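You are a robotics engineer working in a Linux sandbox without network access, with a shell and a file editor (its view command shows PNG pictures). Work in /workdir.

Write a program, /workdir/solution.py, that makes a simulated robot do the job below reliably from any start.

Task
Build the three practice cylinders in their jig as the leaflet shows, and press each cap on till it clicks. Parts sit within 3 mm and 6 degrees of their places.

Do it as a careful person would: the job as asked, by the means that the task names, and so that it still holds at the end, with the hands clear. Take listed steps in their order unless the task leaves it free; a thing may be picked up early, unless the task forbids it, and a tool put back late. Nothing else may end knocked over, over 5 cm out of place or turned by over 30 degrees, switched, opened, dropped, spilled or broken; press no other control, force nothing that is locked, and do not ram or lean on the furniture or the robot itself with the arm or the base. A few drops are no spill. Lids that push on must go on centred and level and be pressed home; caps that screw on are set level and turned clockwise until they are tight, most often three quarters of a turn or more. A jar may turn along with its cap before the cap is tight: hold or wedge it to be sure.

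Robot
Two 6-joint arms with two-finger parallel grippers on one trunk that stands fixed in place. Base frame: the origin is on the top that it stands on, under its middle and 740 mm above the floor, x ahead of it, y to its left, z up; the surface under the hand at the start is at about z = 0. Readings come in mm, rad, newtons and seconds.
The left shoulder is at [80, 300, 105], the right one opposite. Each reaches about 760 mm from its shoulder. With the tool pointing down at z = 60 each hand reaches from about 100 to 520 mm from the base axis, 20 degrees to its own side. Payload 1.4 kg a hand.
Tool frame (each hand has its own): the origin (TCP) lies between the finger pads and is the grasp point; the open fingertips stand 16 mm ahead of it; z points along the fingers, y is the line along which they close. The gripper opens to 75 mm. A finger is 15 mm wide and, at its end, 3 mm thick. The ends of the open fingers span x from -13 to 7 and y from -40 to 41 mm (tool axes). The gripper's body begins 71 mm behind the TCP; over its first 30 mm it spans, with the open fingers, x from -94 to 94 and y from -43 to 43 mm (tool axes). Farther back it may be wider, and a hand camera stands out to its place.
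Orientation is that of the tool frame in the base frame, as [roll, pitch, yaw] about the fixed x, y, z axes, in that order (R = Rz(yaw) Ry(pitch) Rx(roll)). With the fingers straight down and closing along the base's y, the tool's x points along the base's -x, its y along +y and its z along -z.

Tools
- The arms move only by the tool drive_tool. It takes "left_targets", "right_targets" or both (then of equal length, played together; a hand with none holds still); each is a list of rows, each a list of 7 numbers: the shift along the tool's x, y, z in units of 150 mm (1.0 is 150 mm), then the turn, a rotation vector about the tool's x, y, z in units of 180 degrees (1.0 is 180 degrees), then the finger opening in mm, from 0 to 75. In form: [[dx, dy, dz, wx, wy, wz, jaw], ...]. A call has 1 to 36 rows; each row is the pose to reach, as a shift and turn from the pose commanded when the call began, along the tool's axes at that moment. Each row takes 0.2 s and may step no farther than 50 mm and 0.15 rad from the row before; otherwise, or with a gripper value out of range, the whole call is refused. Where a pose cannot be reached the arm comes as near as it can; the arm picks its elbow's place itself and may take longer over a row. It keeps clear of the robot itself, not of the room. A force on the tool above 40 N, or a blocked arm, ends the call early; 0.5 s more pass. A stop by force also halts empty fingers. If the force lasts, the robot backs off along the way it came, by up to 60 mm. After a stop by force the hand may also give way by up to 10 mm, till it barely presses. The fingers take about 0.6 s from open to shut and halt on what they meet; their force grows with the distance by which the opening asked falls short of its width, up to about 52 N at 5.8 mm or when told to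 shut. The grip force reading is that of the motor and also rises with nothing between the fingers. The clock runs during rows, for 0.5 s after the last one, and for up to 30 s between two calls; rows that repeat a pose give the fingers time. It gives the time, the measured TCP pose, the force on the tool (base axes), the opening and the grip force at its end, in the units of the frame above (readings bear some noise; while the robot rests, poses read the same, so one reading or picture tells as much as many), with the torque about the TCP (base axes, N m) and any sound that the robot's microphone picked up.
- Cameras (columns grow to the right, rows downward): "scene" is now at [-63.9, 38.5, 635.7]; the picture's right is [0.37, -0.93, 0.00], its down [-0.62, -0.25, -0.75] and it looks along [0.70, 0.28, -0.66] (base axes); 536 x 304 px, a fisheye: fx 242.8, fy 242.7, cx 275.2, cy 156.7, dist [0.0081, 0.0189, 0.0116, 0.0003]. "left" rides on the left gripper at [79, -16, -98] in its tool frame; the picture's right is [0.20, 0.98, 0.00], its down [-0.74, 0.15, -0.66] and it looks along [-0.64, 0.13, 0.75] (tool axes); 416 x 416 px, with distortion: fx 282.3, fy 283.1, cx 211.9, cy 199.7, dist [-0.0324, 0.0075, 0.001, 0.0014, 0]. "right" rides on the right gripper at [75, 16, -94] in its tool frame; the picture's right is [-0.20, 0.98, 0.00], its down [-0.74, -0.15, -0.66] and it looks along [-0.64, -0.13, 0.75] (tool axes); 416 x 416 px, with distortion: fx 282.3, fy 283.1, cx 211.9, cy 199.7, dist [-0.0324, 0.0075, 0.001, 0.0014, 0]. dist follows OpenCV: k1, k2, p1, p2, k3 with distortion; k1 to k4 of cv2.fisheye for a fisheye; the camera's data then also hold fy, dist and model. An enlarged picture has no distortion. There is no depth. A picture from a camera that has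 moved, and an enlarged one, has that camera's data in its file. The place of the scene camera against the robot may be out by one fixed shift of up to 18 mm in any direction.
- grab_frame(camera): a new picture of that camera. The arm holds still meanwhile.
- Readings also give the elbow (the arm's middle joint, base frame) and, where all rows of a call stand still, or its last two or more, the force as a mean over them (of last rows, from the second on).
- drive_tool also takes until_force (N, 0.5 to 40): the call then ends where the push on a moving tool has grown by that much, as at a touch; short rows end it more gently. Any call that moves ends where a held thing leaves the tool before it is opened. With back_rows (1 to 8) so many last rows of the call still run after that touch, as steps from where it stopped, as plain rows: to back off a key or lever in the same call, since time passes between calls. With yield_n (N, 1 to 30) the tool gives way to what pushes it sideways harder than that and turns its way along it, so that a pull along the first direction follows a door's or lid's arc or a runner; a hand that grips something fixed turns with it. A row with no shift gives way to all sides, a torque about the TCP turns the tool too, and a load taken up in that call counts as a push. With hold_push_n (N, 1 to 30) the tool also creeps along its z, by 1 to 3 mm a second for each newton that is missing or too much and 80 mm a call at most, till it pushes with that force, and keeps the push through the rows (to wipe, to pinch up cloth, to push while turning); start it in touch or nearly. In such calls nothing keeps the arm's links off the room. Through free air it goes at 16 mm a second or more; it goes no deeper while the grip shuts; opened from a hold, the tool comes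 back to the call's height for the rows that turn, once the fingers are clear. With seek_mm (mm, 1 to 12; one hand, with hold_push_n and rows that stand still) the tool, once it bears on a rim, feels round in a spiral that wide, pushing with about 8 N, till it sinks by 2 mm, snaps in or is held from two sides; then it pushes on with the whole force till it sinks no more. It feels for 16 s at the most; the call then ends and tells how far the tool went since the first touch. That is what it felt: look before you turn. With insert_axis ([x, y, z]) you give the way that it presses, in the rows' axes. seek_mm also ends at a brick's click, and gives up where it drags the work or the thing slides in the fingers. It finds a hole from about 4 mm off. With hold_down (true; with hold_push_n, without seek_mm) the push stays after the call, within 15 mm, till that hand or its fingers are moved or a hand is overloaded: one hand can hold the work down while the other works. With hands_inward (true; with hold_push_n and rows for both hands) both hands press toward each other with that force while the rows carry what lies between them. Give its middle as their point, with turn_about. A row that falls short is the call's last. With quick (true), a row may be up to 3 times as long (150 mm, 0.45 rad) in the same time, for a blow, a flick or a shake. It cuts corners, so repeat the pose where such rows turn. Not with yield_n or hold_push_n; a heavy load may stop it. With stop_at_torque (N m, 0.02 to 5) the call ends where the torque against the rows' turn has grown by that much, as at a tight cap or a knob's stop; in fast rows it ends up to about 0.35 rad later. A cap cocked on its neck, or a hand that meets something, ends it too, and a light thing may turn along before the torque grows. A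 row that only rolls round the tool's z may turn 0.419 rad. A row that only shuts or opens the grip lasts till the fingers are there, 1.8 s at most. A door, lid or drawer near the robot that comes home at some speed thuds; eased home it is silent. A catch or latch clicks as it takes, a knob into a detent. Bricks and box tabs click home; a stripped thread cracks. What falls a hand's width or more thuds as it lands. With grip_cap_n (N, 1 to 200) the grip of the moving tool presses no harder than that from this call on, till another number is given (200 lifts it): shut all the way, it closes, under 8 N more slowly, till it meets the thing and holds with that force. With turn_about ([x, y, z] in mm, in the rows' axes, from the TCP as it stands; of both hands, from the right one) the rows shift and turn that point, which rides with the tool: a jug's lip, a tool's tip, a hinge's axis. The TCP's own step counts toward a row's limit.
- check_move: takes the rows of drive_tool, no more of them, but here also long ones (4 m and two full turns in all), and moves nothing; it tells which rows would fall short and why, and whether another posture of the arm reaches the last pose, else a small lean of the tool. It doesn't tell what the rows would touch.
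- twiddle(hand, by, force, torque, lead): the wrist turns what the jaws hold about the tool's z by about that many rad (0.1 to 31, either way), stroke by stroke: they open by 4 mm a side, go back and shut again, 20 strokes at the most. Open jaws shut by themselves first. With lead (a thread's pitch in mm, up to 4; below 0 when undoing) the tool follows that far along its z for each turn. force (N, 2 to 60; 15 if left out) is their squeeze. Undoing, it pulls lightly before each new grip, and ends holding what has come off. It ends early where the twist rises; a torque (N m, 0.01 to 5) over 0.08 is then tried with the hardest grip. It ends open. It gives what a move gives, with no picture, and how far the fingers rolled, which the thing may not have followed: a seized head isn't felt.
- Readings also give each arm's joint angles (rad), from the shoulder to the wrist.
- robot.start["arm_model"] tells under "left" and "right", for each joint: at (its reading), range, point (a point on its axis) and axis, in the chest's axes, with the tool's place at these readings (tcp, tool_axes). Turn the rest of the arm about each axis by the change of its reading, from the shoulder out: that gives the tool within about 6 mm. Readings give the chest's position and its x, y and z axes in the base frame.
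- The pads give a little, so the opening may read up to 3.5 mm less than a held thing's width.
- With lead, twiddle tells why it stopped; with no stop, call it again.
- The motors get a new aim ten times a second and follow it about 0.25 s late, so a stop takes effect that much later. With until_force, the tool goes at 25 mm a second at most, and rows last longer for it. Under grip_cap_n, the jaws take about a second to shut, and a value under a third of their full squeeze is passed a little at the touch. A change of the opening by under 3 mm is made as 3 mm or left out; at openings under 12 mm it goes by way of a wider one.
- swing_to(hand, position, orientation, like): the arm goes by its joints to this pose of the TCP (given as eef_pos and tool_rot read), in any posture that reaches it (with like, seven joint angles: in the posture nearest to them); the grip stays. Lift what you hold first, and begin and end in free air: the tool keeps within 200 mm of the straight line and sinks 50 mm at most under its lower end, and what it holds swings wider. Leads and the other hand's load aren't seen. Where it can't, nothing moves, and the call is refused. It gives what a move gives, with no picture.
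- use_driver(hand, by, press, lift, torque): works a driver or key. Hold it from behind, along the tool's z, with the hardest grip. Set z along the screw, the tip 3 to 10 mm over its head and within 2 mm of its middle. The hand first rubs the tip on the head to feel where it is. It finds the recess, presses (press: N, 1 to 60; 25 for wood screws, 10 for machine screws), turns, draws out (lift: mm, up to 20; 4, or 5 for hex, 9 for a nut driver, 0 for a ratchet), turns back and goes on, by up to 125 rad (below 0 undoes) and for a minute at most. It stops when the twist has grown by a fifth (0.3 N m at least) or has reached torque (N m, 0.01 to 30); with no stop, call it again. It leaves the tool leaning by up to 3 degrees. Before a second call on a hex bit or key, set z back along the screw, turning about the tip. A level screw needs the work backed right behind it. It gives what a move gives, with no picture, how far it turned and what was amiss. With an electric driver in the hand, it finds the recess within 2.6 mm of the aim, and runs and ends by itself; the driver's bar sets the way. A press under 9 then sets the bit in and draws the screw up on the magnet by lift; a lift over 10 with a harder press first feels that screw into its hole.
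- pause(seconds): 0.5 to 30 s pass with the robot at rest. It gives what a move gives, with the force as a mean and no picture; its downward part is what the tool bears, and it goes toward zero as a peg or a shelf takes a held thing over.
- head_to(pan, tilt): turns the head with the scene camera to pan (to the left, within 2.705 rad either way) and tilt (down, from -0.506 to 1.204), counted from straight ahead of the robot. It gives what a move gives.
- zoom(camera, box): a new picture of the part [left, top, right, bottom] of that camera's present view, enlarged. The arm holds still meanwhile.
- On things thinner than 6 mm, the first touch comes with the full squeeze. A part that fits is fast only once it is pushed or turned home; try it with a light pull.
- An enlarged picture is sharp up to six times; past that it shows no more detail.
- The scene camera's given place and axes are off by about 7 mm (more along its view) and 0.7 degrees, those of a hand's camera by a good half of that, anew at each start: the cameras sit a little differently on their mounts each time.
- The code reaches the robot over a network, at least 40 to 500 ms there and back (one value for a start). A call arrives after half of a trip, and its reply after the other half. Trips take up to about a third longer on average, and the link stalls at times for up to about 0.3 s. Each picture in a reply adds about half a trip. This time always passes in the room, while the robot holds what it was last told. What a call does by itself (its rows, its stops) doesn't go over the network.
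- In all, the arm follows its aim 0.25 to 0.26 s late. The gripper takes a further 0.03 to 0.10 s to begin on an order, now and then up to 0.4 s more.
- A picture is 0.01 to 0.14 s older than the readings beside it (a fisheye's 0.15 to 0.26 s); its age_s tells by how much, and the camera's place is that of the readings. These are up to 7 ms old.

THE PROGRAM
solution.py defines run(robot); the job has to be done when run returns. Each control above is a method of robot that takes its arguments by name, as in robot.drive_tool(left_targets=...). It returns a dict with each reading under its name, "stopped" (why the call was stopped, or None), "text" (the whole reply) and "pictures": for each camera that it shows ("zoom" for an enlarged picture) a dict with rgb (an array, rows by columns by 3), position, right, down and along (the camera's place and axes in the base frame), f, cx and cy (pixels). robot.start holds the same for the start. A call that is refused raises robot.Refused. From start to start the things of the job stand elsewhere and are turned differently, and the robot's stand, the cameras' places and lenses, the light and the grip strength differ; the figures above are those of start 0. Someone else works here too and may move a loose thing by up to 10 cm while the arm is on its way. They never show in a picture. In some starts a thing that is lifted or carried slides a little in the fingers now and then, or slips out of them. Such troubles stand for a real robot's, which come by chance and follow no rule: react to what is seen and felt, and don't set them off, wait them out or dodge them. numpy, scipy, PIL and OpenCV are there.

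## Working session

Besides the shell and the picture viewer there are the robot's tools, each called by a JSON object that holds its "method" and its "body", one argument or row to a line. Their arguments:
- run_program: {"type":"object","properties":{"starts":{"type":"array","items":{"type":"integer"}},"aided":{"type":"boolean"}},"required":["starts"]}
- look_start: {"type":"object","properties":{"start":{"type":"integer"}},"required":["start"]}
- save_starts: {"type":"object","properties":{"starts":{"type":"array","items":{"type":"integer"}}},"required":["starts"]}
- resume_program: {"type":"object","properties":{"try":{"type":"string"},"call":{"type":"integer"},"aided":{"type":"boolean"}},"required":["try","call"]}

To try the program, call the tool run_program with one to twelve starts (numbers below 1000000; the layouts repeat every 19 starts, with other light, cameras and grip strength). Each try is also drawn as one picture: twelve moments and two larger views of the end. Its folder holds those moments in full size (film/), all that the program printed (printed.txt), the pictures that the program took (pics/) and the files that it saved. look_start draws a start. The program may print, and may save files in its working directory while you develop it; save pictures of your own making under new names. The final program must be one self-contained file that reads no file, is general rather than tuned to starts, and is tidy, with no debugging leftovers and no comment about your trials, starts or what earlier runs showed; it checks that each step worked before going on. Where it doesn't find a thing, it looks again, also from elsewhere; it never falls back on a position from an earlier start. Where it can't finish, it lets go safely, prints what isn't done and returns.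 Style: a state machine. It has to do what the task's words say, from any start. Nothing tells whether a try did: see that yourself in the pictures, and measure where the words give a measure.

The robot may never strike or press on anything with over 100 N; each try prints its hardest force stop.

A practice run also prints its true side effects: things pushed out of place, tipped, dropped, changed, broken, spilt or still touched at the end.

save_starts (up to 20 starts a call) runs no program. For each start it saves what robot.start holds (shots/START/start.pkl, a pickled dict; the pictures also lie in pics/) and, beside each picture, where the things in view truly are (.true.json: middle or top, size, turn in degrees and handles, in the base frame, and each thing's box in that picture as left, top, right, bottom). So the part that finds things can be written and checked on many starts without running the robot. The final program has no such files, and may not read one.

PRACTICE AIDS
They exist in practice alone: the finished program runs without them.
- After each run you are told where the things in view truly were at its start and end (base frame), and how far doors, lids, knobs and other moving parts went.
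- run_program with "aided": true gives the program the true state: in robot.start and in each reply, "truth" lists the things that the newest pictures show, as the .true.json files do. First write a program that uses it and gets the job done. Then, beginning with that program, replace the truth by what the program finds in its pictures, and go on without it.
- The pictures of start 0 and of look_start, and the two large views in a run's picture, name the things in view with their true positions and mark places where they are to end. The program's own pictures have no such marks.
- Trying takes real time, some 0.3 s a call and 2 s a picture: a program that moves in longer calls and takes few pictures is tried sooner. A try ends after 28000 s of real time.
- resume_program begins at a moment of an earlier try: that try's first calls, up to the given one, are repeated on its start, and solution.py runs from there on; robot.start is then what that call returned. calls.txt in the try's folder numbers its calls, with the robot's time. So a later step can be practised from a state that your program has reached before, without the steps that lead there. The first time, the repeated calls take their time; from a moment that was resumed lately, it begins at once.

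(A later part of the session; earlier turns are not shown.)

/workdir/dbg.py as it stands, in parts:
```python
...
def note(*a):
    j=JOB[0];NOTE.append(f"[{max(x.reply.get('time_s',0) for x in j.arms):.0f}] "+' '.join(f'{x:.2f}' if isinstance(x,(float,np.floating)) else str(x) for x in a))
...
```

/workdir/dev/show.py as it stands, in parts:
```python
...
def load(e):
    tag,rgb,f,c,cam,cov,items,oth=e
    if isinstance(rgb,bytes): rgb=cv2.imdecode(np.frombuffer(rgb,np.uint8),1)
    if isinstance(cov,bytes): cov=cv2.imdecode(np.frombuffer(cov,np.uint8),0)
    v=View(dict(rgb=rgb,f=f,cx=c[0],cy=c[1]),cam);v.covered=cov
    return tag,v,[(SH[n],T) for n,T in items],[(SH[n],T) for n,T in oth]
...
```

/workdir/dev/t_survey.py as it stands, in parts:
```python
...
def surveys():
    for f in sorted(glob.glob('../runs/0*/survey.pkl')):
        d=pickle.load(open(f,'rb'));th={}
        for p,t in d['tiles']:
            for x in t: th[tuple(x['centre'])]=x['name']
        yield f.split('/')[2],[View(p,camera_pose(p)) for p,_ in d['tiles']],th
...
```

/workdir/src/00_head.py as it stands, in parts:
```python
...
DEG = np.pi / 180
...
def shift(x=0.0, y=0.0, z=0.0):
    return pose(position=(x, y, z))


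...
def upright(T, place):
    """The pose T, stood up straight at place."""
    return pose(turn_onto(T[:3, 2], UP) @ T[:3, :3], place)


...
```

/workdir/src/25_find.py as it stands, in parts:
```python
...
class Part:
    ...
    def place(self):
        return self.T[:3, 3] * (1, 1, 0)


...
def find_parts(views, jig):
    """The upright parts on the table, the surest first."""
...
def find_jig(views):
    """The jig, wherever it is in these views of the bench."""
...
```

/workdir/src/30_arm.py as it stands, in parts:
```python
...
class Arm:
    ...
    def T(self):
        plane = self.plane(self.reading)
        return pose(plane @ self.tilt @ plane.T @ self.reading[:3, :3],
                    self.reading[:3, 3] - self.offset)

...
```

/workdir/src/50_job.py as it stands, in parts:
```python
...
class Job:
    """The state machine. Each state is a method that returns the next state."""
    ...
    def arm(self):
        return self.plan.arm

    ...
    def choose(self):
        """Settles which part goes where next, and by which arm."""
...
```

```bash
cd /workdir; cat src/40_plan.py src/50_job.py dbg.py
```

```text
# ---------------------------------------------------------------- choosing how to hold a part

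CLEAR_Z = 62.0          # nothing that belongs to the job stands higher than this
BENCH_DEPTH = 560.0     # leaflets may stand beyond this x
PICK_MARGIN, PUT_MARGIN = 18.0, 8.0     # how much wider than a part the fingers open
RELAY_COST = 7.0        # a way that costs more is weighed against one by a spot on the table
LEANS = np.array([5, 10, 15, 20, 25, 30, 35, 40]) * DEG


def holding(shape, place, yaw, lean):
    """The tool's pose that holds an upright part whose foot is at place."""
    R = tool_rotation(yaw, lean)
    position = place + UP * shape.grip_z
    position = position - R @ (0.5 + 4 * np.sin(lean), 0, 14)
    position[2] = place[2] + shape.grip_z - (R @ Fingers.TIP[0])[2]
    return pose(R, position)


@cache
def hand_points(opening):
    """Points over the fingers, the gripper's body and the camera, in the tool's frame."""
    fingers = Fingers(opening)
    tip, knee, root = (np.array(c, float) for c in (fingers.TIP, fingers.KNEE, fingers.ROOT))
    levels = [tip + s * (knee - tip) for s in (0, 0.25, 0.5, 0.75)]
    levels += [knee + s * (root - knee) for s in (0, 0.2, 0.4, 0.6, 0.8, 1)]
    finger = np.vstack([c[:2] + s * (c[2:] - c[:2]) for c in levels for s in np.linspace(0, 1, 5)])
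    body = [(x, y, z) for x in (-94, -50, 15) for y in (-43, 0, 43) for z in (-71, -101)]
    camera = [(x, y, z) for x, z in ((68, -82), (96, -88), (96, -120)) for y in (-36, 0, 36)]
    return np.vstack([*fingers.both(finger), body, camera])


def robot_gap(arm, points, links):
    """How far the hand stays from the head's pole, the arms' bases and its own upper arm."""
    upper_arm = links[0] + np.linspace(-0.4, 1, 12)[:, None] * (links[1] - links[0])
    other_base = arm.linkage.axis * (1, -1, 1)
    return min(norm(points[:, None] - upper_arm, axis=2).min() - 50,
               norm(points[:, :2], axis=1).min() - 55, norm(links[2:, :2], axis=1).min() - 90,
               norm((points - other_base)[:, :2], axis=1).min() - 70)


def pose_cost(arm, T, shape, place, opening, things):
    """What speaks against working on a part at place with the tool at T; inf if it can't."""
    room, links = arm.linkage.posture(arm.as_read(T))
    room = min(room, arm.linkage.posture(arm.as_read(shift(z=CLEAR_Z - place[2]) @ T))[0])
    if room < 0.04:
        return np.inf
    points = carry(T, hand_points(opening))
    own = robot_gap(arm, points, links)
    near = [(other, inv(P)) for other, P in things if norm(P[:2, 3] - place[:2]) < 260]
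    gap = min([other.gap(carry(back, points)) for other, back in near] + [points[-9:, 2].min()])
    if own < 0 or gap < 1.0:
        return np.inf
    eye = carry(shift(z=15) @ T, arm.mount[:3, 3])
    marks = place + ring(shape.radius, shape.height / 2, 6)[:, :3]
    hidden = np.zeros(len(marks), bool)
    for other, back in near:
        if other is not JIG:
            hidden |= other.hides(carry(back, marks), carry(back, eye), 1.0)
    return (30 * max(0.16 - room, 0) + 0.15 * max(30 - own, 0) + 0.15 * max(9 - gap, 0) ** 2
            + 0.06 * max(points[:, 0].max() - BENCH_DEPTH, 0) + 8 * hidden.mean())


def best_yaw(arm, shape, place, lean, opening, things, facing, weight):
    """The least cost of working at place with this lean, and the heading that has it."""
    return min((pose_cost(arm, holding(shape, place, yaw, lean), shape, place, opening, things)
                + weight * (yaw - facing) ** 2, yaw)
               for yaw in facing + np.arange(-11, 13) * 15 * DEG)


def table_ways(arm, shape, place, things):
    """For each lean, the cost and the heading of taking a part from the table or leaving it."""
    return np.array([best_yaw(arm, shape, place, lean, shape.grip_width + PICK_MARGIN, things,
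                              arm.linkage.bearing(place), 0.5) for lean in LEANS])


def jig_ways(arm, shape, place, things, facing):
    """The same for putting it into the jig, whose labels are best seen when facing it."""
    return np.array([best_yaw(arm, shape, place, lean, shape.grip_width + PUT_MARGIN, things,
                              facing, 2.0) if lean < 28 * DEG else (np.inf, 0) for lean in LEANS])


@dataclass
class Grasp:
    """One way for an arm to take a part from one place to another."""
    arm: Arm
    lean: float
    pick_yaw: float
    put_yaw: float
    cost: float


def best_grasp(pick_ways, put_ways):
    """The best arm and lean, from the ways that each arm has at the two places."""
    return min((Grasp(arm, lean, pick[1], put[1], pick[0] + put[0] + 12 * (lean - 8 * DEG) ** 2)
                for arm in pick_ways
                for lean, pick, put in zip(LEANS, pick_ways[arm], put_ways[arm])),
               key=lambda grasp: grasp.cost)


# ---------------------------------------------------------------- the job

@dataclass(frozen=True)
class Step:
    """One part's way into the jig, by the heights of its foot over the table."""
    shape: Round
    slot: int
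    rim: float      # where it meets what it goes into or over
    low: float      # how far down the fingers take it
    seat: float     # where it ends

    def __str__(self):
        return f"{self.shape.name} of the {HOUSINGS[self.slot].colour} cylinder"

    def at(self, z):
        return shift(0, JIG.POCKETS[self.slot], z)


LEAFLET = (
    [Step(shape, slot, rim=12, low=6, seat=6) for slot, shape in enumerate(HOUSINGS)],
    [Step(shape, slot, rim=27, low=9, seat=9)
     for slot, shape in enumerate((SMALL_PISTON, LARGE_PISTON, LARGE_PISTON))],
    [Step(SPRING, slot, rim=47, low=30, seat=15) for slot in range(3)],
    [Step(CAP, slot, rim=47, low=28.5, seat=27.2) for slot in range(3)])


def around(shape, T, margin):
    """Points that a picture has to hold to show the part with that margin."""
    reach = shape.radius + margin
    return carry(T, np.vstack([ring(reach, z, reach)[:, :3] for z in (0, shape.height)]))


class Job:
    """The state machine. Each state is a method that returns the next state."""
    TRIES_PER_STEP = 6

    def __init__(self, robot):
        self.robot = robot
        self.arms = [Arm(robot, side) for side in ("left", "right")]
        self.done, self.given_up = [], []
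        self.troubles = Counter()
        self.jig, self.camera_drop, self.surveys = None, 0.0, 0
        self.loose, self.missed, self.mirages, self.lookouts = [], [], [], []
        self.catches = 0
        self.step = self.part = self.plan = self.spot = self.held = None

    def run(self):
        state = self.prepare
        while state:
            try:
                state = state()
            except (Trouble, self.robot.Refused) as trouble:
                print(f"Trouble in '{state.__name__}': {trouble}")
                self.troubles[self.step] += 1
                state = self.recover if sum(self.troubles.values()) < 30 else None
        for step in sum(LEAFLET, []):
            if step not in self.done:
                print(f"Not done: {step}")

    # ------------------------------------------------------------ what is known

    @property
    def arm(self):
        return self.plan.arm

    def open_steps(self):
        """What is left of the first of the leaflet's steps that is not through."""
        dead = {step.slot for step in self.given_up}
        left = ([step for step in steps if step not in self.done and step.slot not in dead]
                for steps in LEAFLET)
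        return next((steps for steps in left if steps), [])

    def stock(self, shape):
        """The surest sightings of loose parts of this shape, no more than there can be."""
        count = sum(step.shape is shape and step not in self.done for step in sum(LEAFLET, []))
        return [part for part in self.loose if part.shape is shape][:count]

    def built(self, without_slot=None):
        return [(step.shape, self.jig @ step.at(step.seat)) for step in self.done
                if step.slot != without_slot]

    def things(self, without=None, without_slot=None):
        """What the hand has to keep clear of."""
        shapes = {part.shape for part in self.loose}
        parts = [part for shape in shapes for part in self.stock(shape) if part is not without]
        return ([(JIG, self.jig)] + self.built(without_slot)
                + [(part.shape, shift(*part.place)) for part in parts])

    def note(self, parts):
        """Adds sightings, but none that were disproved or are known already."""
        self.loose += [part for part in parts if not any(
            other.shape is part.shape and norm(other.place - part.place) < 1.9 * part.shape.radius
            for other in self.loose + self.mirages)]
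        self.loose.sort(key=lambda part: -part.merit * (1 if part.place[0] < 535 else 0.75))

    def free_spots(self):
        """Free places on the table between the arms."""
        things = [(shape, inv(T)) for shape, T in self.things(self.part)]
        grid = [np.array([x, y, 0.0])
                for x, y in product(range(190, 471, 20), range(-160, 161, 20))]
        room = [min(shape.gap(carry(back, [spot])) for shape, back in things) for spot in grid]
        spots = []
        for k in np.argsort([0.1 * norm(spot - (300, 0, 0)) - min(gap, 70)
                             for spot, gap in zip(grid, room)]):
            if room[k] > 36 and all(norm(grid[k] - spot) > 70 for spot in spots):
                spots.append(grid[k])
        return spots[:8]

    # ------------------------------------------------------------ looking round

    def prepare(self):
        for arm in self.arms:
            if not arm.calibrate():
                arm.park()
                arm.calibrate()
        return self.survey

    def bench_views(self):
        """Enlarged pictures of the whole bench from the scene camera."""
        self.robot.head_to(pan=(0.0, 0.12, -0.12)[self.surveys % 3], tilt=1.05)
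        picture = self.robot.grab_frame(camera="scene")["pictures"]["scene"]
        rim = list(product(np.linspace(*BENCH[:, 0], 3), np.linspace(*BENCH[:, 1], 3), [0, 38]))
        local = carry(inv(camera_pose(picture)), rim)
        aside = norm(local[:, :2], axis=1, keepdims=True)
        pixels = local[:, :2] / aside * np.arctan2(aside, local[:, 2:]) * picture["f"]
        pixels = np.clip(pixels + (picture["cx"], picture["cy"]), 0, picture["rgb"].shape[1::-1])
        overlap, low = 24, pixels.min(0)
        pitch = (pixels.max(0) - low - overlap) / (4, 2)
        views = []
        for tile in product(range(4), range(2)):
            box = np.r_[low + pitch * tile, low + pitch * tile + pitch + overlap]
            zoom = self.robot.zoom(camera="scene", box=[int(v) for v in box])["pictures"]["zoom"]
            views.append(View(zoom, shift(z=-self.camera_drop) @ camera_pose(zoom)))
        return views

    def survey(self):
        for arm in self.arms:
            arm.park()
        views = self.bench_views()
        self.surveys += 1
        if self.jig is None:
            found = find_jig(views)
            if found.support < 0.7:
                raise Trouble("the jig is not to be seen")
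            self.jig, self.camera_drop = upright(found.T, found.T[:3, 3] * (1, 1, 0)), found.T[2, 3]
            for view in views:
                view.camera = shift(z=-self.camera_drop) @ view.camera
        self.loose = []
        self.note(find_parts(views, self.jig))
        self.lookouts = [np.array([x, y, 0.0])
                         for x, y in product((200, 330, 460), range(-420, 421, 120))]
        return self.choose

    def sweep(self):
        """Looks for a missing part with a hand's camera, from one more place."""
        near = self.jig[:3, 3] if self.part is None else self.part.place
        self.lookouts.sort(key=lambda place: -norm(place - near))
        place = self.lookouts.pop()
        arm, idle = self.arms if place[1] > 0 else self.arms[::-1]
        T = holding(SPRING, place + 110 * UP, arm.linkage.bearing(place), 10 * DEG)
        if arm.linkage.posture(T)[0] > 0.05:
            idle.park()
            arm.move(arm.raised(TRAVEL_Z), T, jaw=75)
            self.note(find_parts([arm.look()], self.jig))
        return self.choose

    # ------------------------------------------------------------ planning

    def choose(self):
        """Settles which part goes where next, and by which arm."""
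        steps = self.open_steps()
        if not steps:
            return self.finish
        shapes = {step.shape for step in steps}
        parts = [part for shape in shapes for part in self.stock(shape)]
        if not parts:
            self.step = steps[0]
            return self.sweep if self.lookouts else self.give_up
        facing = np.arctan2(self.jig[1, 0], self.jig[0, 0])
        picks = {part: {arm: table_ways(arm, part.shape, part.place, self.things(part))
                        for arm in self.arms} for part in parts}
        puts = {step: {arm: jig_ways(arm, step.shape, (self.jig @ step.at(step.low))[:3, 3],
                                     self.things(None, step.slot), facing)
                       for arm in self.arms} for step in steps}
        grasps = {(step, part): best_grasp(picks[part], puts[step])
                  for step, part in product(steps, parts) if step.shape is part.shape}

        def cost(pair):
            return min(grasps[pair].cost, RELAY_COST + 5) if pair in grasps else 100

        pairs = min((list(zip(steps, order))
                     for order in permutations(parts + [None] * len(steps), len(steps))),
                    key=lambda pairs: sum(map(cost, pairs)))
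        self.step, self.part = min(pairs, key=cost)
        self.plan, self.spot = grasps[self.step, self.part], None
        if self.plan.cost > RELAY_COST:
            self.plan_relay(picks[self.part], puts[self.step])
        if not np.isfinite(self.plan.cost):
            raise Trouble(f"no way to take the {self.part.shape.name}")
        return self.approach

    def plan_relay(self, pick_ways, put_ways):
        """Takes the way over a free spot on the table if that is the better one."""
        least, things = self.plan.cost - 2, self.things(self.part)
        for spot in self.free_spots():
            ways = {arm: table_ways(arm, self.part.shape, spot, things) for arm in self.arms}
            first, second = best_grasp(pick_ways, ways), best_grasp(ways, put_ways)
            if second.cost < RELAY_COST and first.cost + second.cost < least:
                least, self.plan, self.spot = first.cost + second.cost, first, spot

    # ------------------------------------------------------------ fetching a part

    def over_part(self, tips):
        """The tool's pose for the grasp, lifted till the fingertips are at this height."""
        shape, plan = self.part.shape, self.plan
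        return shift(z=tips - shape.grip_z) @ holding(shape, self.part.place, plan.pick_yaw,
                                                      plan.lean)

    def approach(self):
        """Goes over the part, and makes sure that it is there and free to take."""
        arm, part, shape = self.arm, self.part, self.part.shape
        for idle in self.arms:
            if idle is not arm:
                idle.park()
        stand_off = shift(x=min(BENCH_DEPTH - 45 - part.place[0], 0))
        arm.move(arm.raised(TRAVEL_Z), stand_off @ self.over_part(CLEAR_Z + 8), jaw=75)
        sightings = find_parts([arm.look()], self.jig)
        same = [other for other in sightings if other.shape is shape
                and norm(other.place - part.place) < 36]
        if not same:
            if any(norm(other.place - part.place) < 12 for other in self.missed):
                self.mirages.append(part)
            self.missed.append(part)
            raise Trouble(f"the {shape.name} is not where it was")
        seen = min(same, key=lambda other: norm(other.place - part.place))
        error = seen.T[:3, 3] - part.place
        arm.register(seen.T, upright(seen.T, part.place), 0)
        neighbours = [(other.shape, shift(*-error) @ other.T) for other in sightings
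                      if other is not seen and other.merit > 0.4]
        cost, self.plan.pick_yaw = best_yaw(
            arm, shape, part.place, self.plan.lean, shape.grip_width + PICK_MARGIN,
            self.things(part) + neighbours, self.plan.pick_yaw, 2.0)
        if not np.isfinite(cost):
            raise Trouble(f"the {shape.name} is hemmed in")
        arm.move(self.over_part(CLEAR_Z), jaw=shape.grip_width + PICK_MARGIN)
        return self.grasp

    def grasp(self):
        arm, part, shape = self.arm, self.part, self.part.shape
        for tips, radius in ((CLEAR_Z, 12), (shape.height + 7, 6), (shape.height + 7, 5)):
            if tips < CLEAR_Z:
                arm.move(self.over_part(tips), stride=15)
            view = arm.look(around(shape, shift(*part.place), radius + 5))
            seen = locate(view, shape, shift(*part.place), radius, 3 * DEG, self.things(part))
            if seen.support < 0.5 or colour_of(view, shape, seen.T) != shape.colour:
                raise Trouble(f"the {shape.name} does not show plainly")
            arm.register(seen.T, upright(seen.T, part.place), 0.7)
            if tips < CLEAR_Z and norm((arm.T - self.over_part(tips))[:2, 3]) < 3:
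                break
        goal = self.over_part(shape.grip_z)
        for _ in range(3):
            if arm.lower(goal, 5, 8) or arm.T[2, 3] < goal[2, 3] + 2:
                break
        else:
            raise Trouble(f"the fingers do not get down round the {shape.name}")
        self.held = inv(arm.T) @ upright(seen.T, part.place)
        arm.grip(0)
        self.feel_held()
        return self.carry

    def feel_held(self):
        if abs(self.arm.width - (self.part.shape.grip_width - 1.5)) > 3:
            raise Trouble(f"the {self.part.shape.name} is not between the fingers")

    def measure_held(self):
        """Finds how the part sits in the fingers."""
        arm, shape = self.arm, self.part.shape
        self.feel_held()
        view = arm.look(around(shape, arm.T @ self.held, 10))
        seen = locate(view, shape, arm.T @ self.held, 7, 6 * DEG)
        if seen.support < 0.55:
            raise Trouble(f"the {shape.name} has shifted in the fingers")
        self.held = inv(arm.T) @ seen.T

    def tool_for(self, foot):
        """The tool's pose that has the held part upright with its foot at this point."""
        R = tool_rotation(self.plan.put_yaw, self.plan.lean)
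        R = turn_onto(R @ self.held[:3, 2], UP) @ R
        return pose(R, foot - R @ self.held[:3, 3])

    def foot(self):
        return (self.arm.T @ self.held)[:3, 3]

    def carry(self):
        arm = self.arm
        target = (self.jig @ self.step.at(0))[:3, 3] if self.spot is None else self.spot
        arm.move(shift(z=CLEAR_Z - self.foot()[2]) @ arm.T, stride=20)
        self.feel_held()
        arm.move(self.tool_for(target + CLEAR_Z * UP), stride=25)
        self.measure_held()
        return self.align if self.spot is None else self.set_down

    def set_down(self):
        """Stands the part on the free spot."""
        arm, shape = self.arm, self.part.shape
        arm.move(self.tool_for(self.spot + 16 * UP), stride=15)
        for _ in range(3):
            if arm.lower(self.tool_for(self.spot - 7 * UP), 2, 6) or self.foot()[2] < 6:
                break
        self.part.T, self.held = shift(*self.foot()[:2]), None
        arm.grip(shape.grip_width + PICK_MARGIN)
        arm.move(arm.raised(TRAVEL_Z), stride=15)
        return self.choose

    # ------------------------------------------------------------ putting it in

    def sight_jig(self, radius=0):
        """Takes the arm's bearings from the jig; tells whether the held part sits as it did."""
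        arm, view = self.arm, self.arm.look()
        cover = self.things()[1:] if self.held is None else self.things(self.part)[1:] + [
            (self.part.shape, arm.T @ self.held)]
        guess, reaches = self.jig, (4, 3, 2, 1.5, 1, 0.7)
        found = fit([view], JIG, guess, reaches, 15, 6 * DEG, cover) if not radius else Fit(guess)
        if found.support < 0.75:
            _, guess = search(view, JIG, guess, max(radius, 15), (-6, 0, 6),
                              np.arange(-4, 5, 2) * DEG, cover[-1:], step=3)[0]
            move = guess @ inv(self.jig)
            cover = [(shape, move @ T) for shape, T in cover[:-1]] + cover[-1:]
            found = fit([view], JIG, guess, reaches, 15, 6 * DEG, cover)
        if found.support < 0.65:
            raise Trouble("the jig does not show plainly")
        steady = True
        if self.held is not None:
            shape, expected = self.part.shape, arm.T @ self.held
            seen = fit([view], shape, expected, (2, 1.5, 1, 0.8), 0.7, 1.5 * DEG)
            steady = seen.support > 0.55 and norm((seen.T - expected)[:3, 3]) < 1.2
        arm.register(found.T, self.jig)
        return steady

    def in_slot(self, z):
        return (self.jig @ self.step.at(z))[:3, 3]

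    def hover(self, z):
        """Comes to this height over the slot, always by the same last moves, so that the joints'
        friction and play act the same way each time."""
        arm, goal = self.arm, self.tool_for(self.in_slot(z))
        sideways = arm.plane(goal)[:, 1]
        arm.move(shift(*(4 * sideways + 7 * UP)) @ goal, shift(z=7) @ goal, goal, goal, stride=12)

    def align(self):
        """Brings the part's foot just over the rim that it has to pass."""
        rim = self.step.rim
        self.sight_jig(radius=40)
        if rim < 20:
            self.hover(rim + 18)
            self.sight_jig()
        for _ in range(7):
            self.hover(rim + 4)
            self.feel_held()
            if not self.sight_jig():
                self.arm.move(shift(z=CLEAR_Z - self.foot()[2]) @ self.arm.T, stride=15)
                self.measure_held()
            elif norm((self.foot() - self.in_slot(0))[:2]) < 1.0:
                break
        return self.insert

    def insert(self):
        """Lowers the part gently, and sees how far it has got."""
        arm, step = self.arm, self.step
        for _ in range(4):
            way = (self.in_slot(step.low - 1) - self.foot()) * (0.5, 0.5, 1)
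            arm.lower(shift(*way) @ arm.T, 2, 9)
            self.feel_held()
            self.sight_jig()
            if self.foot()[2] < step.low + 1.5:
                return self.press if step.shape is CAP else self.release
            if self.foot()[2] > step.rim - 2.5 and arm.force[2] > 4:
                break
        self.catches += 1
        if self.catches % 4 == 0:
            raise Trouble(f"the {step.shape.name} does not go in")
        arm.move(shift(z=CLEAR_Z + 4 - self.foot()[2]) @ arm.T, stride=10)
        self.measure_held()
        return self.align

    def press(self):
        """Presses the cap down till it clicks."""
        arm, depth = self.arm, 0.0
        while depth < 24 and arm.force[2] < 33:
            arm.drive([shift(z=-z) @ arm.T for z in (1, 2, 3)])
            depth += 3
            if arm.heard("snap", "click"):
                arm.drive([shift(z=max(depth - 4, 0) * share) @ arm.T for share in (0.5, 1)])
                return self.release
        raise Trouble("the cap does not click")

    def release(self):
        arm = self.arm
        arm.grip(self.step.shape.grip_width + PUT_MARGIN)
        self.held = None
        self.loose.remove(self.part)
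        arm.move(arm.raised(arm.T[2, 3] + 12), arm.raised(75), stride=12)
        return self.check

    def check(self):
        """Makes sure that the part sits in its place."""
        arm, step = self.arm, self.step
        arm.grip(75)
        self.sight_jig()
        seat = self.jig @ step.at(step.seat)
        view = arm.look(around(RED_HOUSING, self.jig @ step.at(15), 12))
        seen = locate(view, step.shape, seat, 2, 3 * DEG, [(JIG, self.jig)] + self.built())
        self.done.append(step)
        print(f"Done: {step}")
        return self.choose

    # ------------------------------------------------------------ trouble and the end

    def recover(self):
        """Frees the hand without harm, and starts again from a fresh look."""
        if self.held is not None and self.arm.width > 4:
            arm = self.arm
            arm.move(shift(z=max(CLEAR_Z - self.foot()[2], 0)) @ arm.T, stride=10)
            self.spot, self.plan.put_yaw = self.part.place, self.plan.pick_yaw
            arm.move(self.tool_for(self.spot + CLEAR_Z * UP), stride=25)
            self.set_down()
        self.held = None
        if self.step and self.troubles[self.step] >= self.TRIES_PER_STEP:
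            self.given_up.append(self.step)
        return self.survey

    def give_up(self):
        print(f"No {self.step.shape.name} is to be found")
        self.given_up.append(self.step)
        return self.choose

    def finish(self):
        for arm in self.arms:
            arm.park()
        return None


def run(robot):
    Job(robot).run()


# ---- development logging
import pickle,time,traceback
np.set_printoptions(precision=1,suppress=True,linewidth=200)
LOG=[];NOTE=[];JOB=[None]
def note(*a):
    j=JOB[0];NOTE.append(f"[{max(x.reply.get('time_s',0) for x in j.arms):.0f}] "+' '.join(f'{x:.2f}' if isinstance(x,(float,np.floating)) else str(x) for x in a))
def rec(tag,view,items,others=()):
    if not hasattr(view,'idx'):
        view.idx=len(LOG);LOG.append([tag,cv2.imencode('.jpg',view.rgb.astype(np.uint8),[1,97])[1].tobytes(),view.f,view.centre,view.camera,cv2.imencode('.png',view.covered)[1].tobytes(),[],[(s.name,T) for s,T in others]])
    LOG[view.idx][6]+=[(s.name,T) for s,T in items];return view.idx
def _wrap(name):
    f=globals()[name]
    def g(*a,**k):
        r=f(*a,**k);who=traceback.extract_stack(limit=3)[-2].name
        if name=='locate':
            i=rec(who,a[0],[(COIL if a[1] is SPRING else a[1],r.T)],a[5] if len(a)>5 else ());note(' locate',who,f'#{i}',a[1].name,'sup',r.support,'cl',r.closeness,r.seen,'d',r.T[:3,3]-a[2][:3,3],'tilt',r.T[:2,2]/DEG,colour_of(a[0],a[1],r.T))
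        elif name=='find_parts':
            for v in a[0]: i=rec(who,v,[(p.shape,p.T) for p in r])
            note(' parts',who,f'#{i}',[(p.shape.name,*p.place[:2].round().astype(int).tolist(),round(float(p.merit),2)) for p in r][:16])
        elif who=='sight_jig':
            i=rec('jig',a[0][0],[(a[1],r.T)],a[6] if len(a)>6 else ());note('  fit',f'#{i}',a[1].name,'sup',r.support,r.seen,'d',r.T[:3,3]-a[2][:3,3])
        return r
    globals()[name]=g
for _n in ('locate','find_parts','fit'): _wrap(_n)
def _state(name):
    f=getattr(Job,name)
    def g(self,*a,**k):
        if name not in('sight_jig','hover'): note(name.upper())
        try: r=f(self,*a,**k)
        except Exception as e: note('!!',name,repr(e));raise
        if name=='choose' and r.__name__=='approach': p=self.plan;note('=====',self.step,self.part.place[:2],p.arm.side,np.array([p.lean,p.pick_yaw,p.put_yaw])/DEG,'cost',float(p.cost),'spot',self.spot)
        if name=='sight_jig' and self.held is not None: note('  foot',carry(inv(self.jig),self.foot())-(0,JIG.POCKETS[self.step.slot],0),'tilt',(self.arm.T@self.held)[:2,2]/DEG,'F',self.arm.force,'steady',r,'off',self.arm.offset)
        return r
    g.__name__=name;setattr(Job,name,g)
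for _n in [n for n in 'prepare survey sweep choose approach grasp carry set_down align insert press push release check recover give_up finish sight_jig right_part'.split() if hasattr(Job,n)]: _state(_n)
_drive=Arm.drive
def drive(self,poses,jaw=None,**g):
    r=_drive(self,poses,jaw,**g);rp=self.reply
    ex=[l for l in rp['text'].split('\n') if l and not l.startswith(('left_','right_','time_s','chest','head pan','left joints','right joints'))]
    who=[f.name for f in traceback.extract_stack(limit=5)[:-1] if f.name not in('g','run','drive')]
    note('   mv','/'.join(who[-2:]),len(poses),'err',(self.T-poses[-1])[:3,3],'F',self.force,'w',self.width,rp['stopped'] or '',ex or '');return r
Arm.drive=drive
def run(robot):
    JOB[0]=Job(robot);t0=time.process_time()
    try: JOB[0].run()
    finally:
        pickle.dump(LOG,open('log.pkl','wb'));open('notes.txt','w').write('\n'.join(NOTE)+'\n');print('cpu',round(time.process_time()-t0))
```

```bash
cd /workdir/dev; cat t_survey.py; cat lib.py; cat show.py; free -m
```

```text
from lib import *
def surveys():
    for f in sorted(glob.glob('../runs/0*/survey.pkl')):
        d=pickle.load(open(f,'rb'));th={}
        for p,t in d['tiles']:
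            for x in t: th[tuple(x['centre'])]=x['name']
        yield f.split('/')[2],[View(p,camera_pose(p)) for p,_ in d['tiles']],th
if __name__=='__main__':
  out=[]
  for name,views,th in surveys():
    t0=time.time();J=find_jig(views);t1=time.time()
    for v in views: v.camera=shift(z=-J.T[2,3])@v.camera
    rows=[]
    for k,v in enumerate(views):
        for shape in (RED_HOUSING,CAP,SMALL_PISTON,LARGE_PISTON,SPRING):
            for sc,p in scan(v,shape,0.3):
                f=fit([v],shape,shift(*p),(2.5,2,1.5,1.2),np.array([5,5,3]),1*DEG)
                rows.append((k,shape.name,sc,f,colours_on(v,shape,f.T)))
    print(name,J.T[:3,3],round(np.arctan2(J.T[1,0],J.T[0,0])/DEG,1),round(J.support,2),round(t1-t0,1),round(time.time()-t1,1),len(rows),sum(any(w in n for w in('housing','piston','cap')) for n in th.values()))
    out.append((name,J.T,th,[(k,n,sc,f.T,f.support,f.seen,f.closeness,c) for k,n,sc,f,c in rows]))
  pickle.dump(out,open('cands.pkl','wb'))
import glob,sys,pickle,time
for _f in sorted(glob.glob('/workdir/src/[0-8]*.py')): exec(compile(open(_f).read(),_f,'exec'))
sys.path.append('/workdir');from mont import mont
np.set_printoptions(precision=2,suppress=True,linewidth=170)
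def toolT(r,s): return pose(Rotation.from_euler('xyz',r[s+'_tool_rot']).as_matrix(),r[s+'_eef_pos'])
def draw(view,items,others=(),text=None,k=1):
    im=np.clip(view.rgb[...,::-1],0,255).astype(np.uint8).copy()
    im[view.covered>0]=im[view.covered>0]*0.8+np.array([30,0,30])
    im=cv2.resize(im,None,fx=k,fy=k)
    for n,(shape,T) in enumerate(items):
        P,_=view.outline(shape,T,False,[o for o in others if o[1] is not T]);u=view.project(P);u=u[view.cells(u)[1]]
        for q in u: cv2.circle(im,tuple(np.rint(((q+.5)*k-.5)*8).astype(int)),8,[(0,255,0),(0,255,255),(255,0,255),(255,255,0)][n%4],-1,cv2.LINE_AA,3)
    if text: cv2.putText(im,text,(3,im.shape[0]-8),0,0.45,(0,255,255),1)
    return im
from lib import *
import os
SH={s.name:s for s in (BLACK_HOUSING,RED_HOUSING,SILVER_HOUSING,SMALL_PISTON,LARGE_PISTON,SPRING,CAP,JIG,COIL)}
def rundir(n): return sorted(glob.glob('/workdir/runs/*'))[-1] if n=='last' else glob.glob(f'/workdir/runs/{int(n):03d}_*')[0]
def load(e):
    tag,rgb,f,c,cam,cov,items,oth=e
    if isinstance(rgb,bytes): rgb=cv2.imdecode(np.frombuffer(rgb,np.uint8),1)
    if isinstance(cov,bytes): cov=cv2.imdecode(np.frombuffer(cov,np.uint8),0)
    v=View(dict(rgb=rgb,f=f,cx=c[0],cy=c[1]),cam);v.covered=cov
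    return tag,v,[(SH[n],T) for n,T in items],[(SH[n],T) for n,T in oth]
if __name__=='__main__':
    log=pickle.load(open(rundir(sys.argv[1])+'/log.pkl','rb'));sel=sys.argv[2].split(',');ims=[]
    for i,e in enumerate(log):
        if e[0] in sel or str(i) in sel or any('-' in s and int(s.split('-')[0])<=i<=int(s.split('-')[1]) for s in sel):
            tag,v,items,oth=load(e);ims.append(draw(v,[] if len(sys.argv)>5 else items,oth,f'{i} {tag}'))
    mont(ims,'/workdir/pics/m.png',int(sys.argv[3]) if len(sys.argv)>3 else 4,int(sys.argv[4]) if len(sys.argv)>4 else None)
               total        used        free      shared  buff/cache   available
Mem:            3984         238        3847          13          46        3746
Swap:              0           0           0
```

```bash
cd /workdir/dev; cat > t_plan.py <<'E'
from t_survey import *
class R:
    class Refused(Exception): pass
for k,(name,views,th) in enumerate(surveys()):
    if k<3: continue
    R.start=pickle.load(open(f'../shots/{int(name[-2:])%19}/start.pkl','rb'));job=Job(R)
    J=find_jig(views)
    for v in views: v.camera=shift(z=-J.T[2,3])@v.camera
    job.jig=upright(J.T,J.T[:3,3]*(1,1,0));job.note(find_parts(views,job.jig));o=[];t0=time.time()
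    for it in range(25):
        try: st=job.choose()
        except Trouble as e: o.append(f'TROUBLE {e} {job.part.place}');job.done.append(job.step);job.loose.remove(job.part);continue
        if st!=job.approach: break
        p=job.plan
        if job.spot is not None or p.cost>4 or p.lean>.4: o.append(f"{job.part.shape.name}{job.part.place[:2].round()} {p.arm.side[0]} {np.round(np.array([p.lean,p.pick_yaw,p.put_yaw])/DEG)} c{p.cost:.1f} {'' if job.spot is None else 'RELAY'}")
        if job.spot is not None: job.part.T=shift(*job.spot)
        else: job.done.append(job.step);job.loose.remove(job.part)
    print(name[-2:],it,round(time.time()-t0),'s |',' | '.join(o),flush=True)
E
timeout 400 python3 t_plan.py
```

```text
22 12 15 s | silver housing[176. 194.] r [25. 47. -0.] c5.0 
23 12 12 s | silver housing[365. 106.] r [25. 53. -1.] c4.8  | large piston[224. 178.] r [25. 71. -1.] c1.1  | large piston[502.  57.] l [ 25. -14. -16.] c1.4 
24 12 14 s | silver housing[418. 126.] l [ 25. -26. -15.] c4.9  | large piston[157. 207.] r [25. 64. -0.] c5.1  | TROUBLE no way to take the spring [275.82 -29.22   0.  ]
25 13 11 s | silver housing[380. 212.] l [ 10. -15. -46.] c0.0 RELAY | large piston[479.  72.] l [ 25. -29. -44.] c3.4  | spring[ 514. -210.] r [25. -4.  1.] c1.6 
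26 13 18 s | silver housing[566. 277.] l [25. -3. -0.] c8.4  | cap[ 167. -222.] l [  40. -123.  -63.] c4.1 RELAY
27 13 13 s | silver housing[333. 144.] l [ 25. -30. -14.] c5.0  | black housing[119. -41.] r [ 5. 77.  1.] c6.1  | red housing[608. 158.] l [ 40.   0. -63.] c7.9 RELAY | small piston[492. -49.] r [25. 30.  1.] c1.1  | cap[ 135. -168.] l [  25. -111.    1.] c1.2 
28 12 12 s | red housing[281. 259.] l [ 10. -55.  -1.] c4.1  | spring[125. 192.] r [25. 37. -1.] c4.1 
29 13 13 s | red housing[106. 146.] r [20. 99. -0.] c4.3  | silver housing[375. 174.] l [ 10. -22. -63.] c0.0 RELAY
30 14 14 s | red housing[395. 239.] l [ 10. -10. -68.] c0.0 RELAY | large piston[368. 133.] l [ 10. -28. -51.] c0.0 RELAY
31 12 13 s | black housing[218. 215.] l [ 10. -88.  -0.] c4.3  | red housing[555. 372.] l [25. -7. -0.] c7.9 
32 12 15 s | red housing[331. 199.] l [ 20. -20.   0.] c4.3  | spring[491.  -8.] r [25. 34.  0.] c1.1  | TROUBLE no way to take the spring [ 121.12 -260.72    0.  ] | TROUBLE no way to take the cap [ 167.38 -354.04   -0.  ]
33 12 13 s | spring[508. 151.] l [25. -3.  0.] c1.2  | TROUBLE no way to take the cap [ 152.3  -274.17    0.  ]
34 13 13 s | spring[ 586. -138.] r [35.  2. 63.] c6.2 RELAY
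35 12 10 s | 
36 13 17 s | silver housing[251.   8.] r [10. 13.  0.] c4.1  | red housing[485. -36.] r [25. 32.  0.] c4.8  | TROUBLE no way to take the large piston [122.42 237.79   0.  ] | cap[ 181. -233.] l [  40. -122.  -67.] c4.1 RELAY
37 12 12 s | red housing[293. 194.] l [ 10. -69.  -0.] c4.1  | silver housing[252. 258.] l [ 10. -57.  -0.] c4.1  | black housing[496. 115.] l [20. -8. -0.] c4.4  | cap[ 514. -274.] r [25.  3. 30.] c2.1 
38 12 11 s | silver housing[381. 192.] l [ 20. -19. -15.] c4.4  | small piston[129. 201.] r [25. 52.  0.] c6.4 
```

{"method": "run_program", "body": {
  "starts": [41]
}}

```text
start 41: the program ran to its end; ended at 599 s after 416 calls; force stops 0; side effects: none; picture: runs/012_start41/film.png
truly, at the start (base frame, mm): cylinder housing middle [455.0, 162.0, 13.0], turned -173.0 degrees; small piston middle [256.0, -120.0, 19.0], turned 103.0 degrees; cylinder housing middle [424.0, -46.0, 13.0], turned 93.0 degrees; large piston middle [267.0, 109.0, 19.0], turned -18.0 degrees; cylinder housing middle [170.0, 197.0, 13.0], turned 91.0 degrees; large piston middle [120.0, 131.0, 19.0], turned 103.0 degrees; cylinder cap middle [440.0, -257.0, 7.0], turned -96.0 degrees; cylinder cap middle [467.0, -164.0, 7.0], turned 174.0 degrees; cylinder cap middle [315.0, -285.0, 7.0], turned 55.0 degrees; blanking block middle [370.0, -436.0, 14.0], turned -90.0 degrees; solenoid valve middle [370.0, -494.0, 26.0], turned -90.0 degrees; valve coil middle [450.0, -500.0, 14.0], turned -90.0 degrees; valve coil middle [450.0, -560.0, 14.0], turned -90.0 degrees; seal plate middle [280.0, -602.0, 12.0], turned -90.0 degrees; cylinder leaflet middle [644.0, -33.0, 133.0], turned -91.0 degrees
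truly, at the end (base frame, mm): cylinder housing middle [332.0, 30.0, 19.0], turned -146.0 degrees; cylinder housing middle [333.0, -40.0, 19.0], turned 65.0 degrees; cylinder housing middle [333.0, -110.0, 19.0], turned 41.0 degrees; large piston middle [334.0, -110.0, 28.0], turned 5.0 degrees; cylinder cap middle [332.0, 30.0, 34.0], turned -103.0 degrees; cylinder cap middle [333.0, -40.0, 34.0], turned 155.0 degrees; cylinder cap middle [333.0, -110.0, 34.0], turned 51.0 degrees; seal plate middle [280.0, -434.0, 12.0], turned -90.0 degrees; blanking block middle [370.0, -436.0, 14.0], turned -90.0 degrees; seal plate middle [280.0, -490.0, 12.0], turned -90.0 degrees; solenoid valve middle [370.0, -494.0, 26.0], turned -90.0 degrees; seal plate middle [280.0, -546.0, 12.0], turned -90.0 degrees; solenoid valve middle [370.0, -552.0, 26.0], turned -90.0 degrees; valve coil middle [450.0, -500.0, 14.0], turned -90.0 degrees; seal plate middle [280.0, -602.0, 12.0], turned -90.0 degrees; valve coil middle [450.0, -560.0, 14.0], turned -90.0 degrees
Done: black housing of the black cylinder
Done: red housing of the red cylinder
Done: silver housing of the silver cylinder
Done: large piston of the red cylinder
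Done: small piston of the black cylinder
Done: large piston of the silver cylinder
Done: spring of the black cylinder
Done: spring of the silver cylinder
Trouble in 'insert': the spring does not go in
Done: spring of the red cylinder
Done: cap of the black cylinder
Done: cap of the red cylinder
Done: cap of the silver cylinder
cpu 74
```

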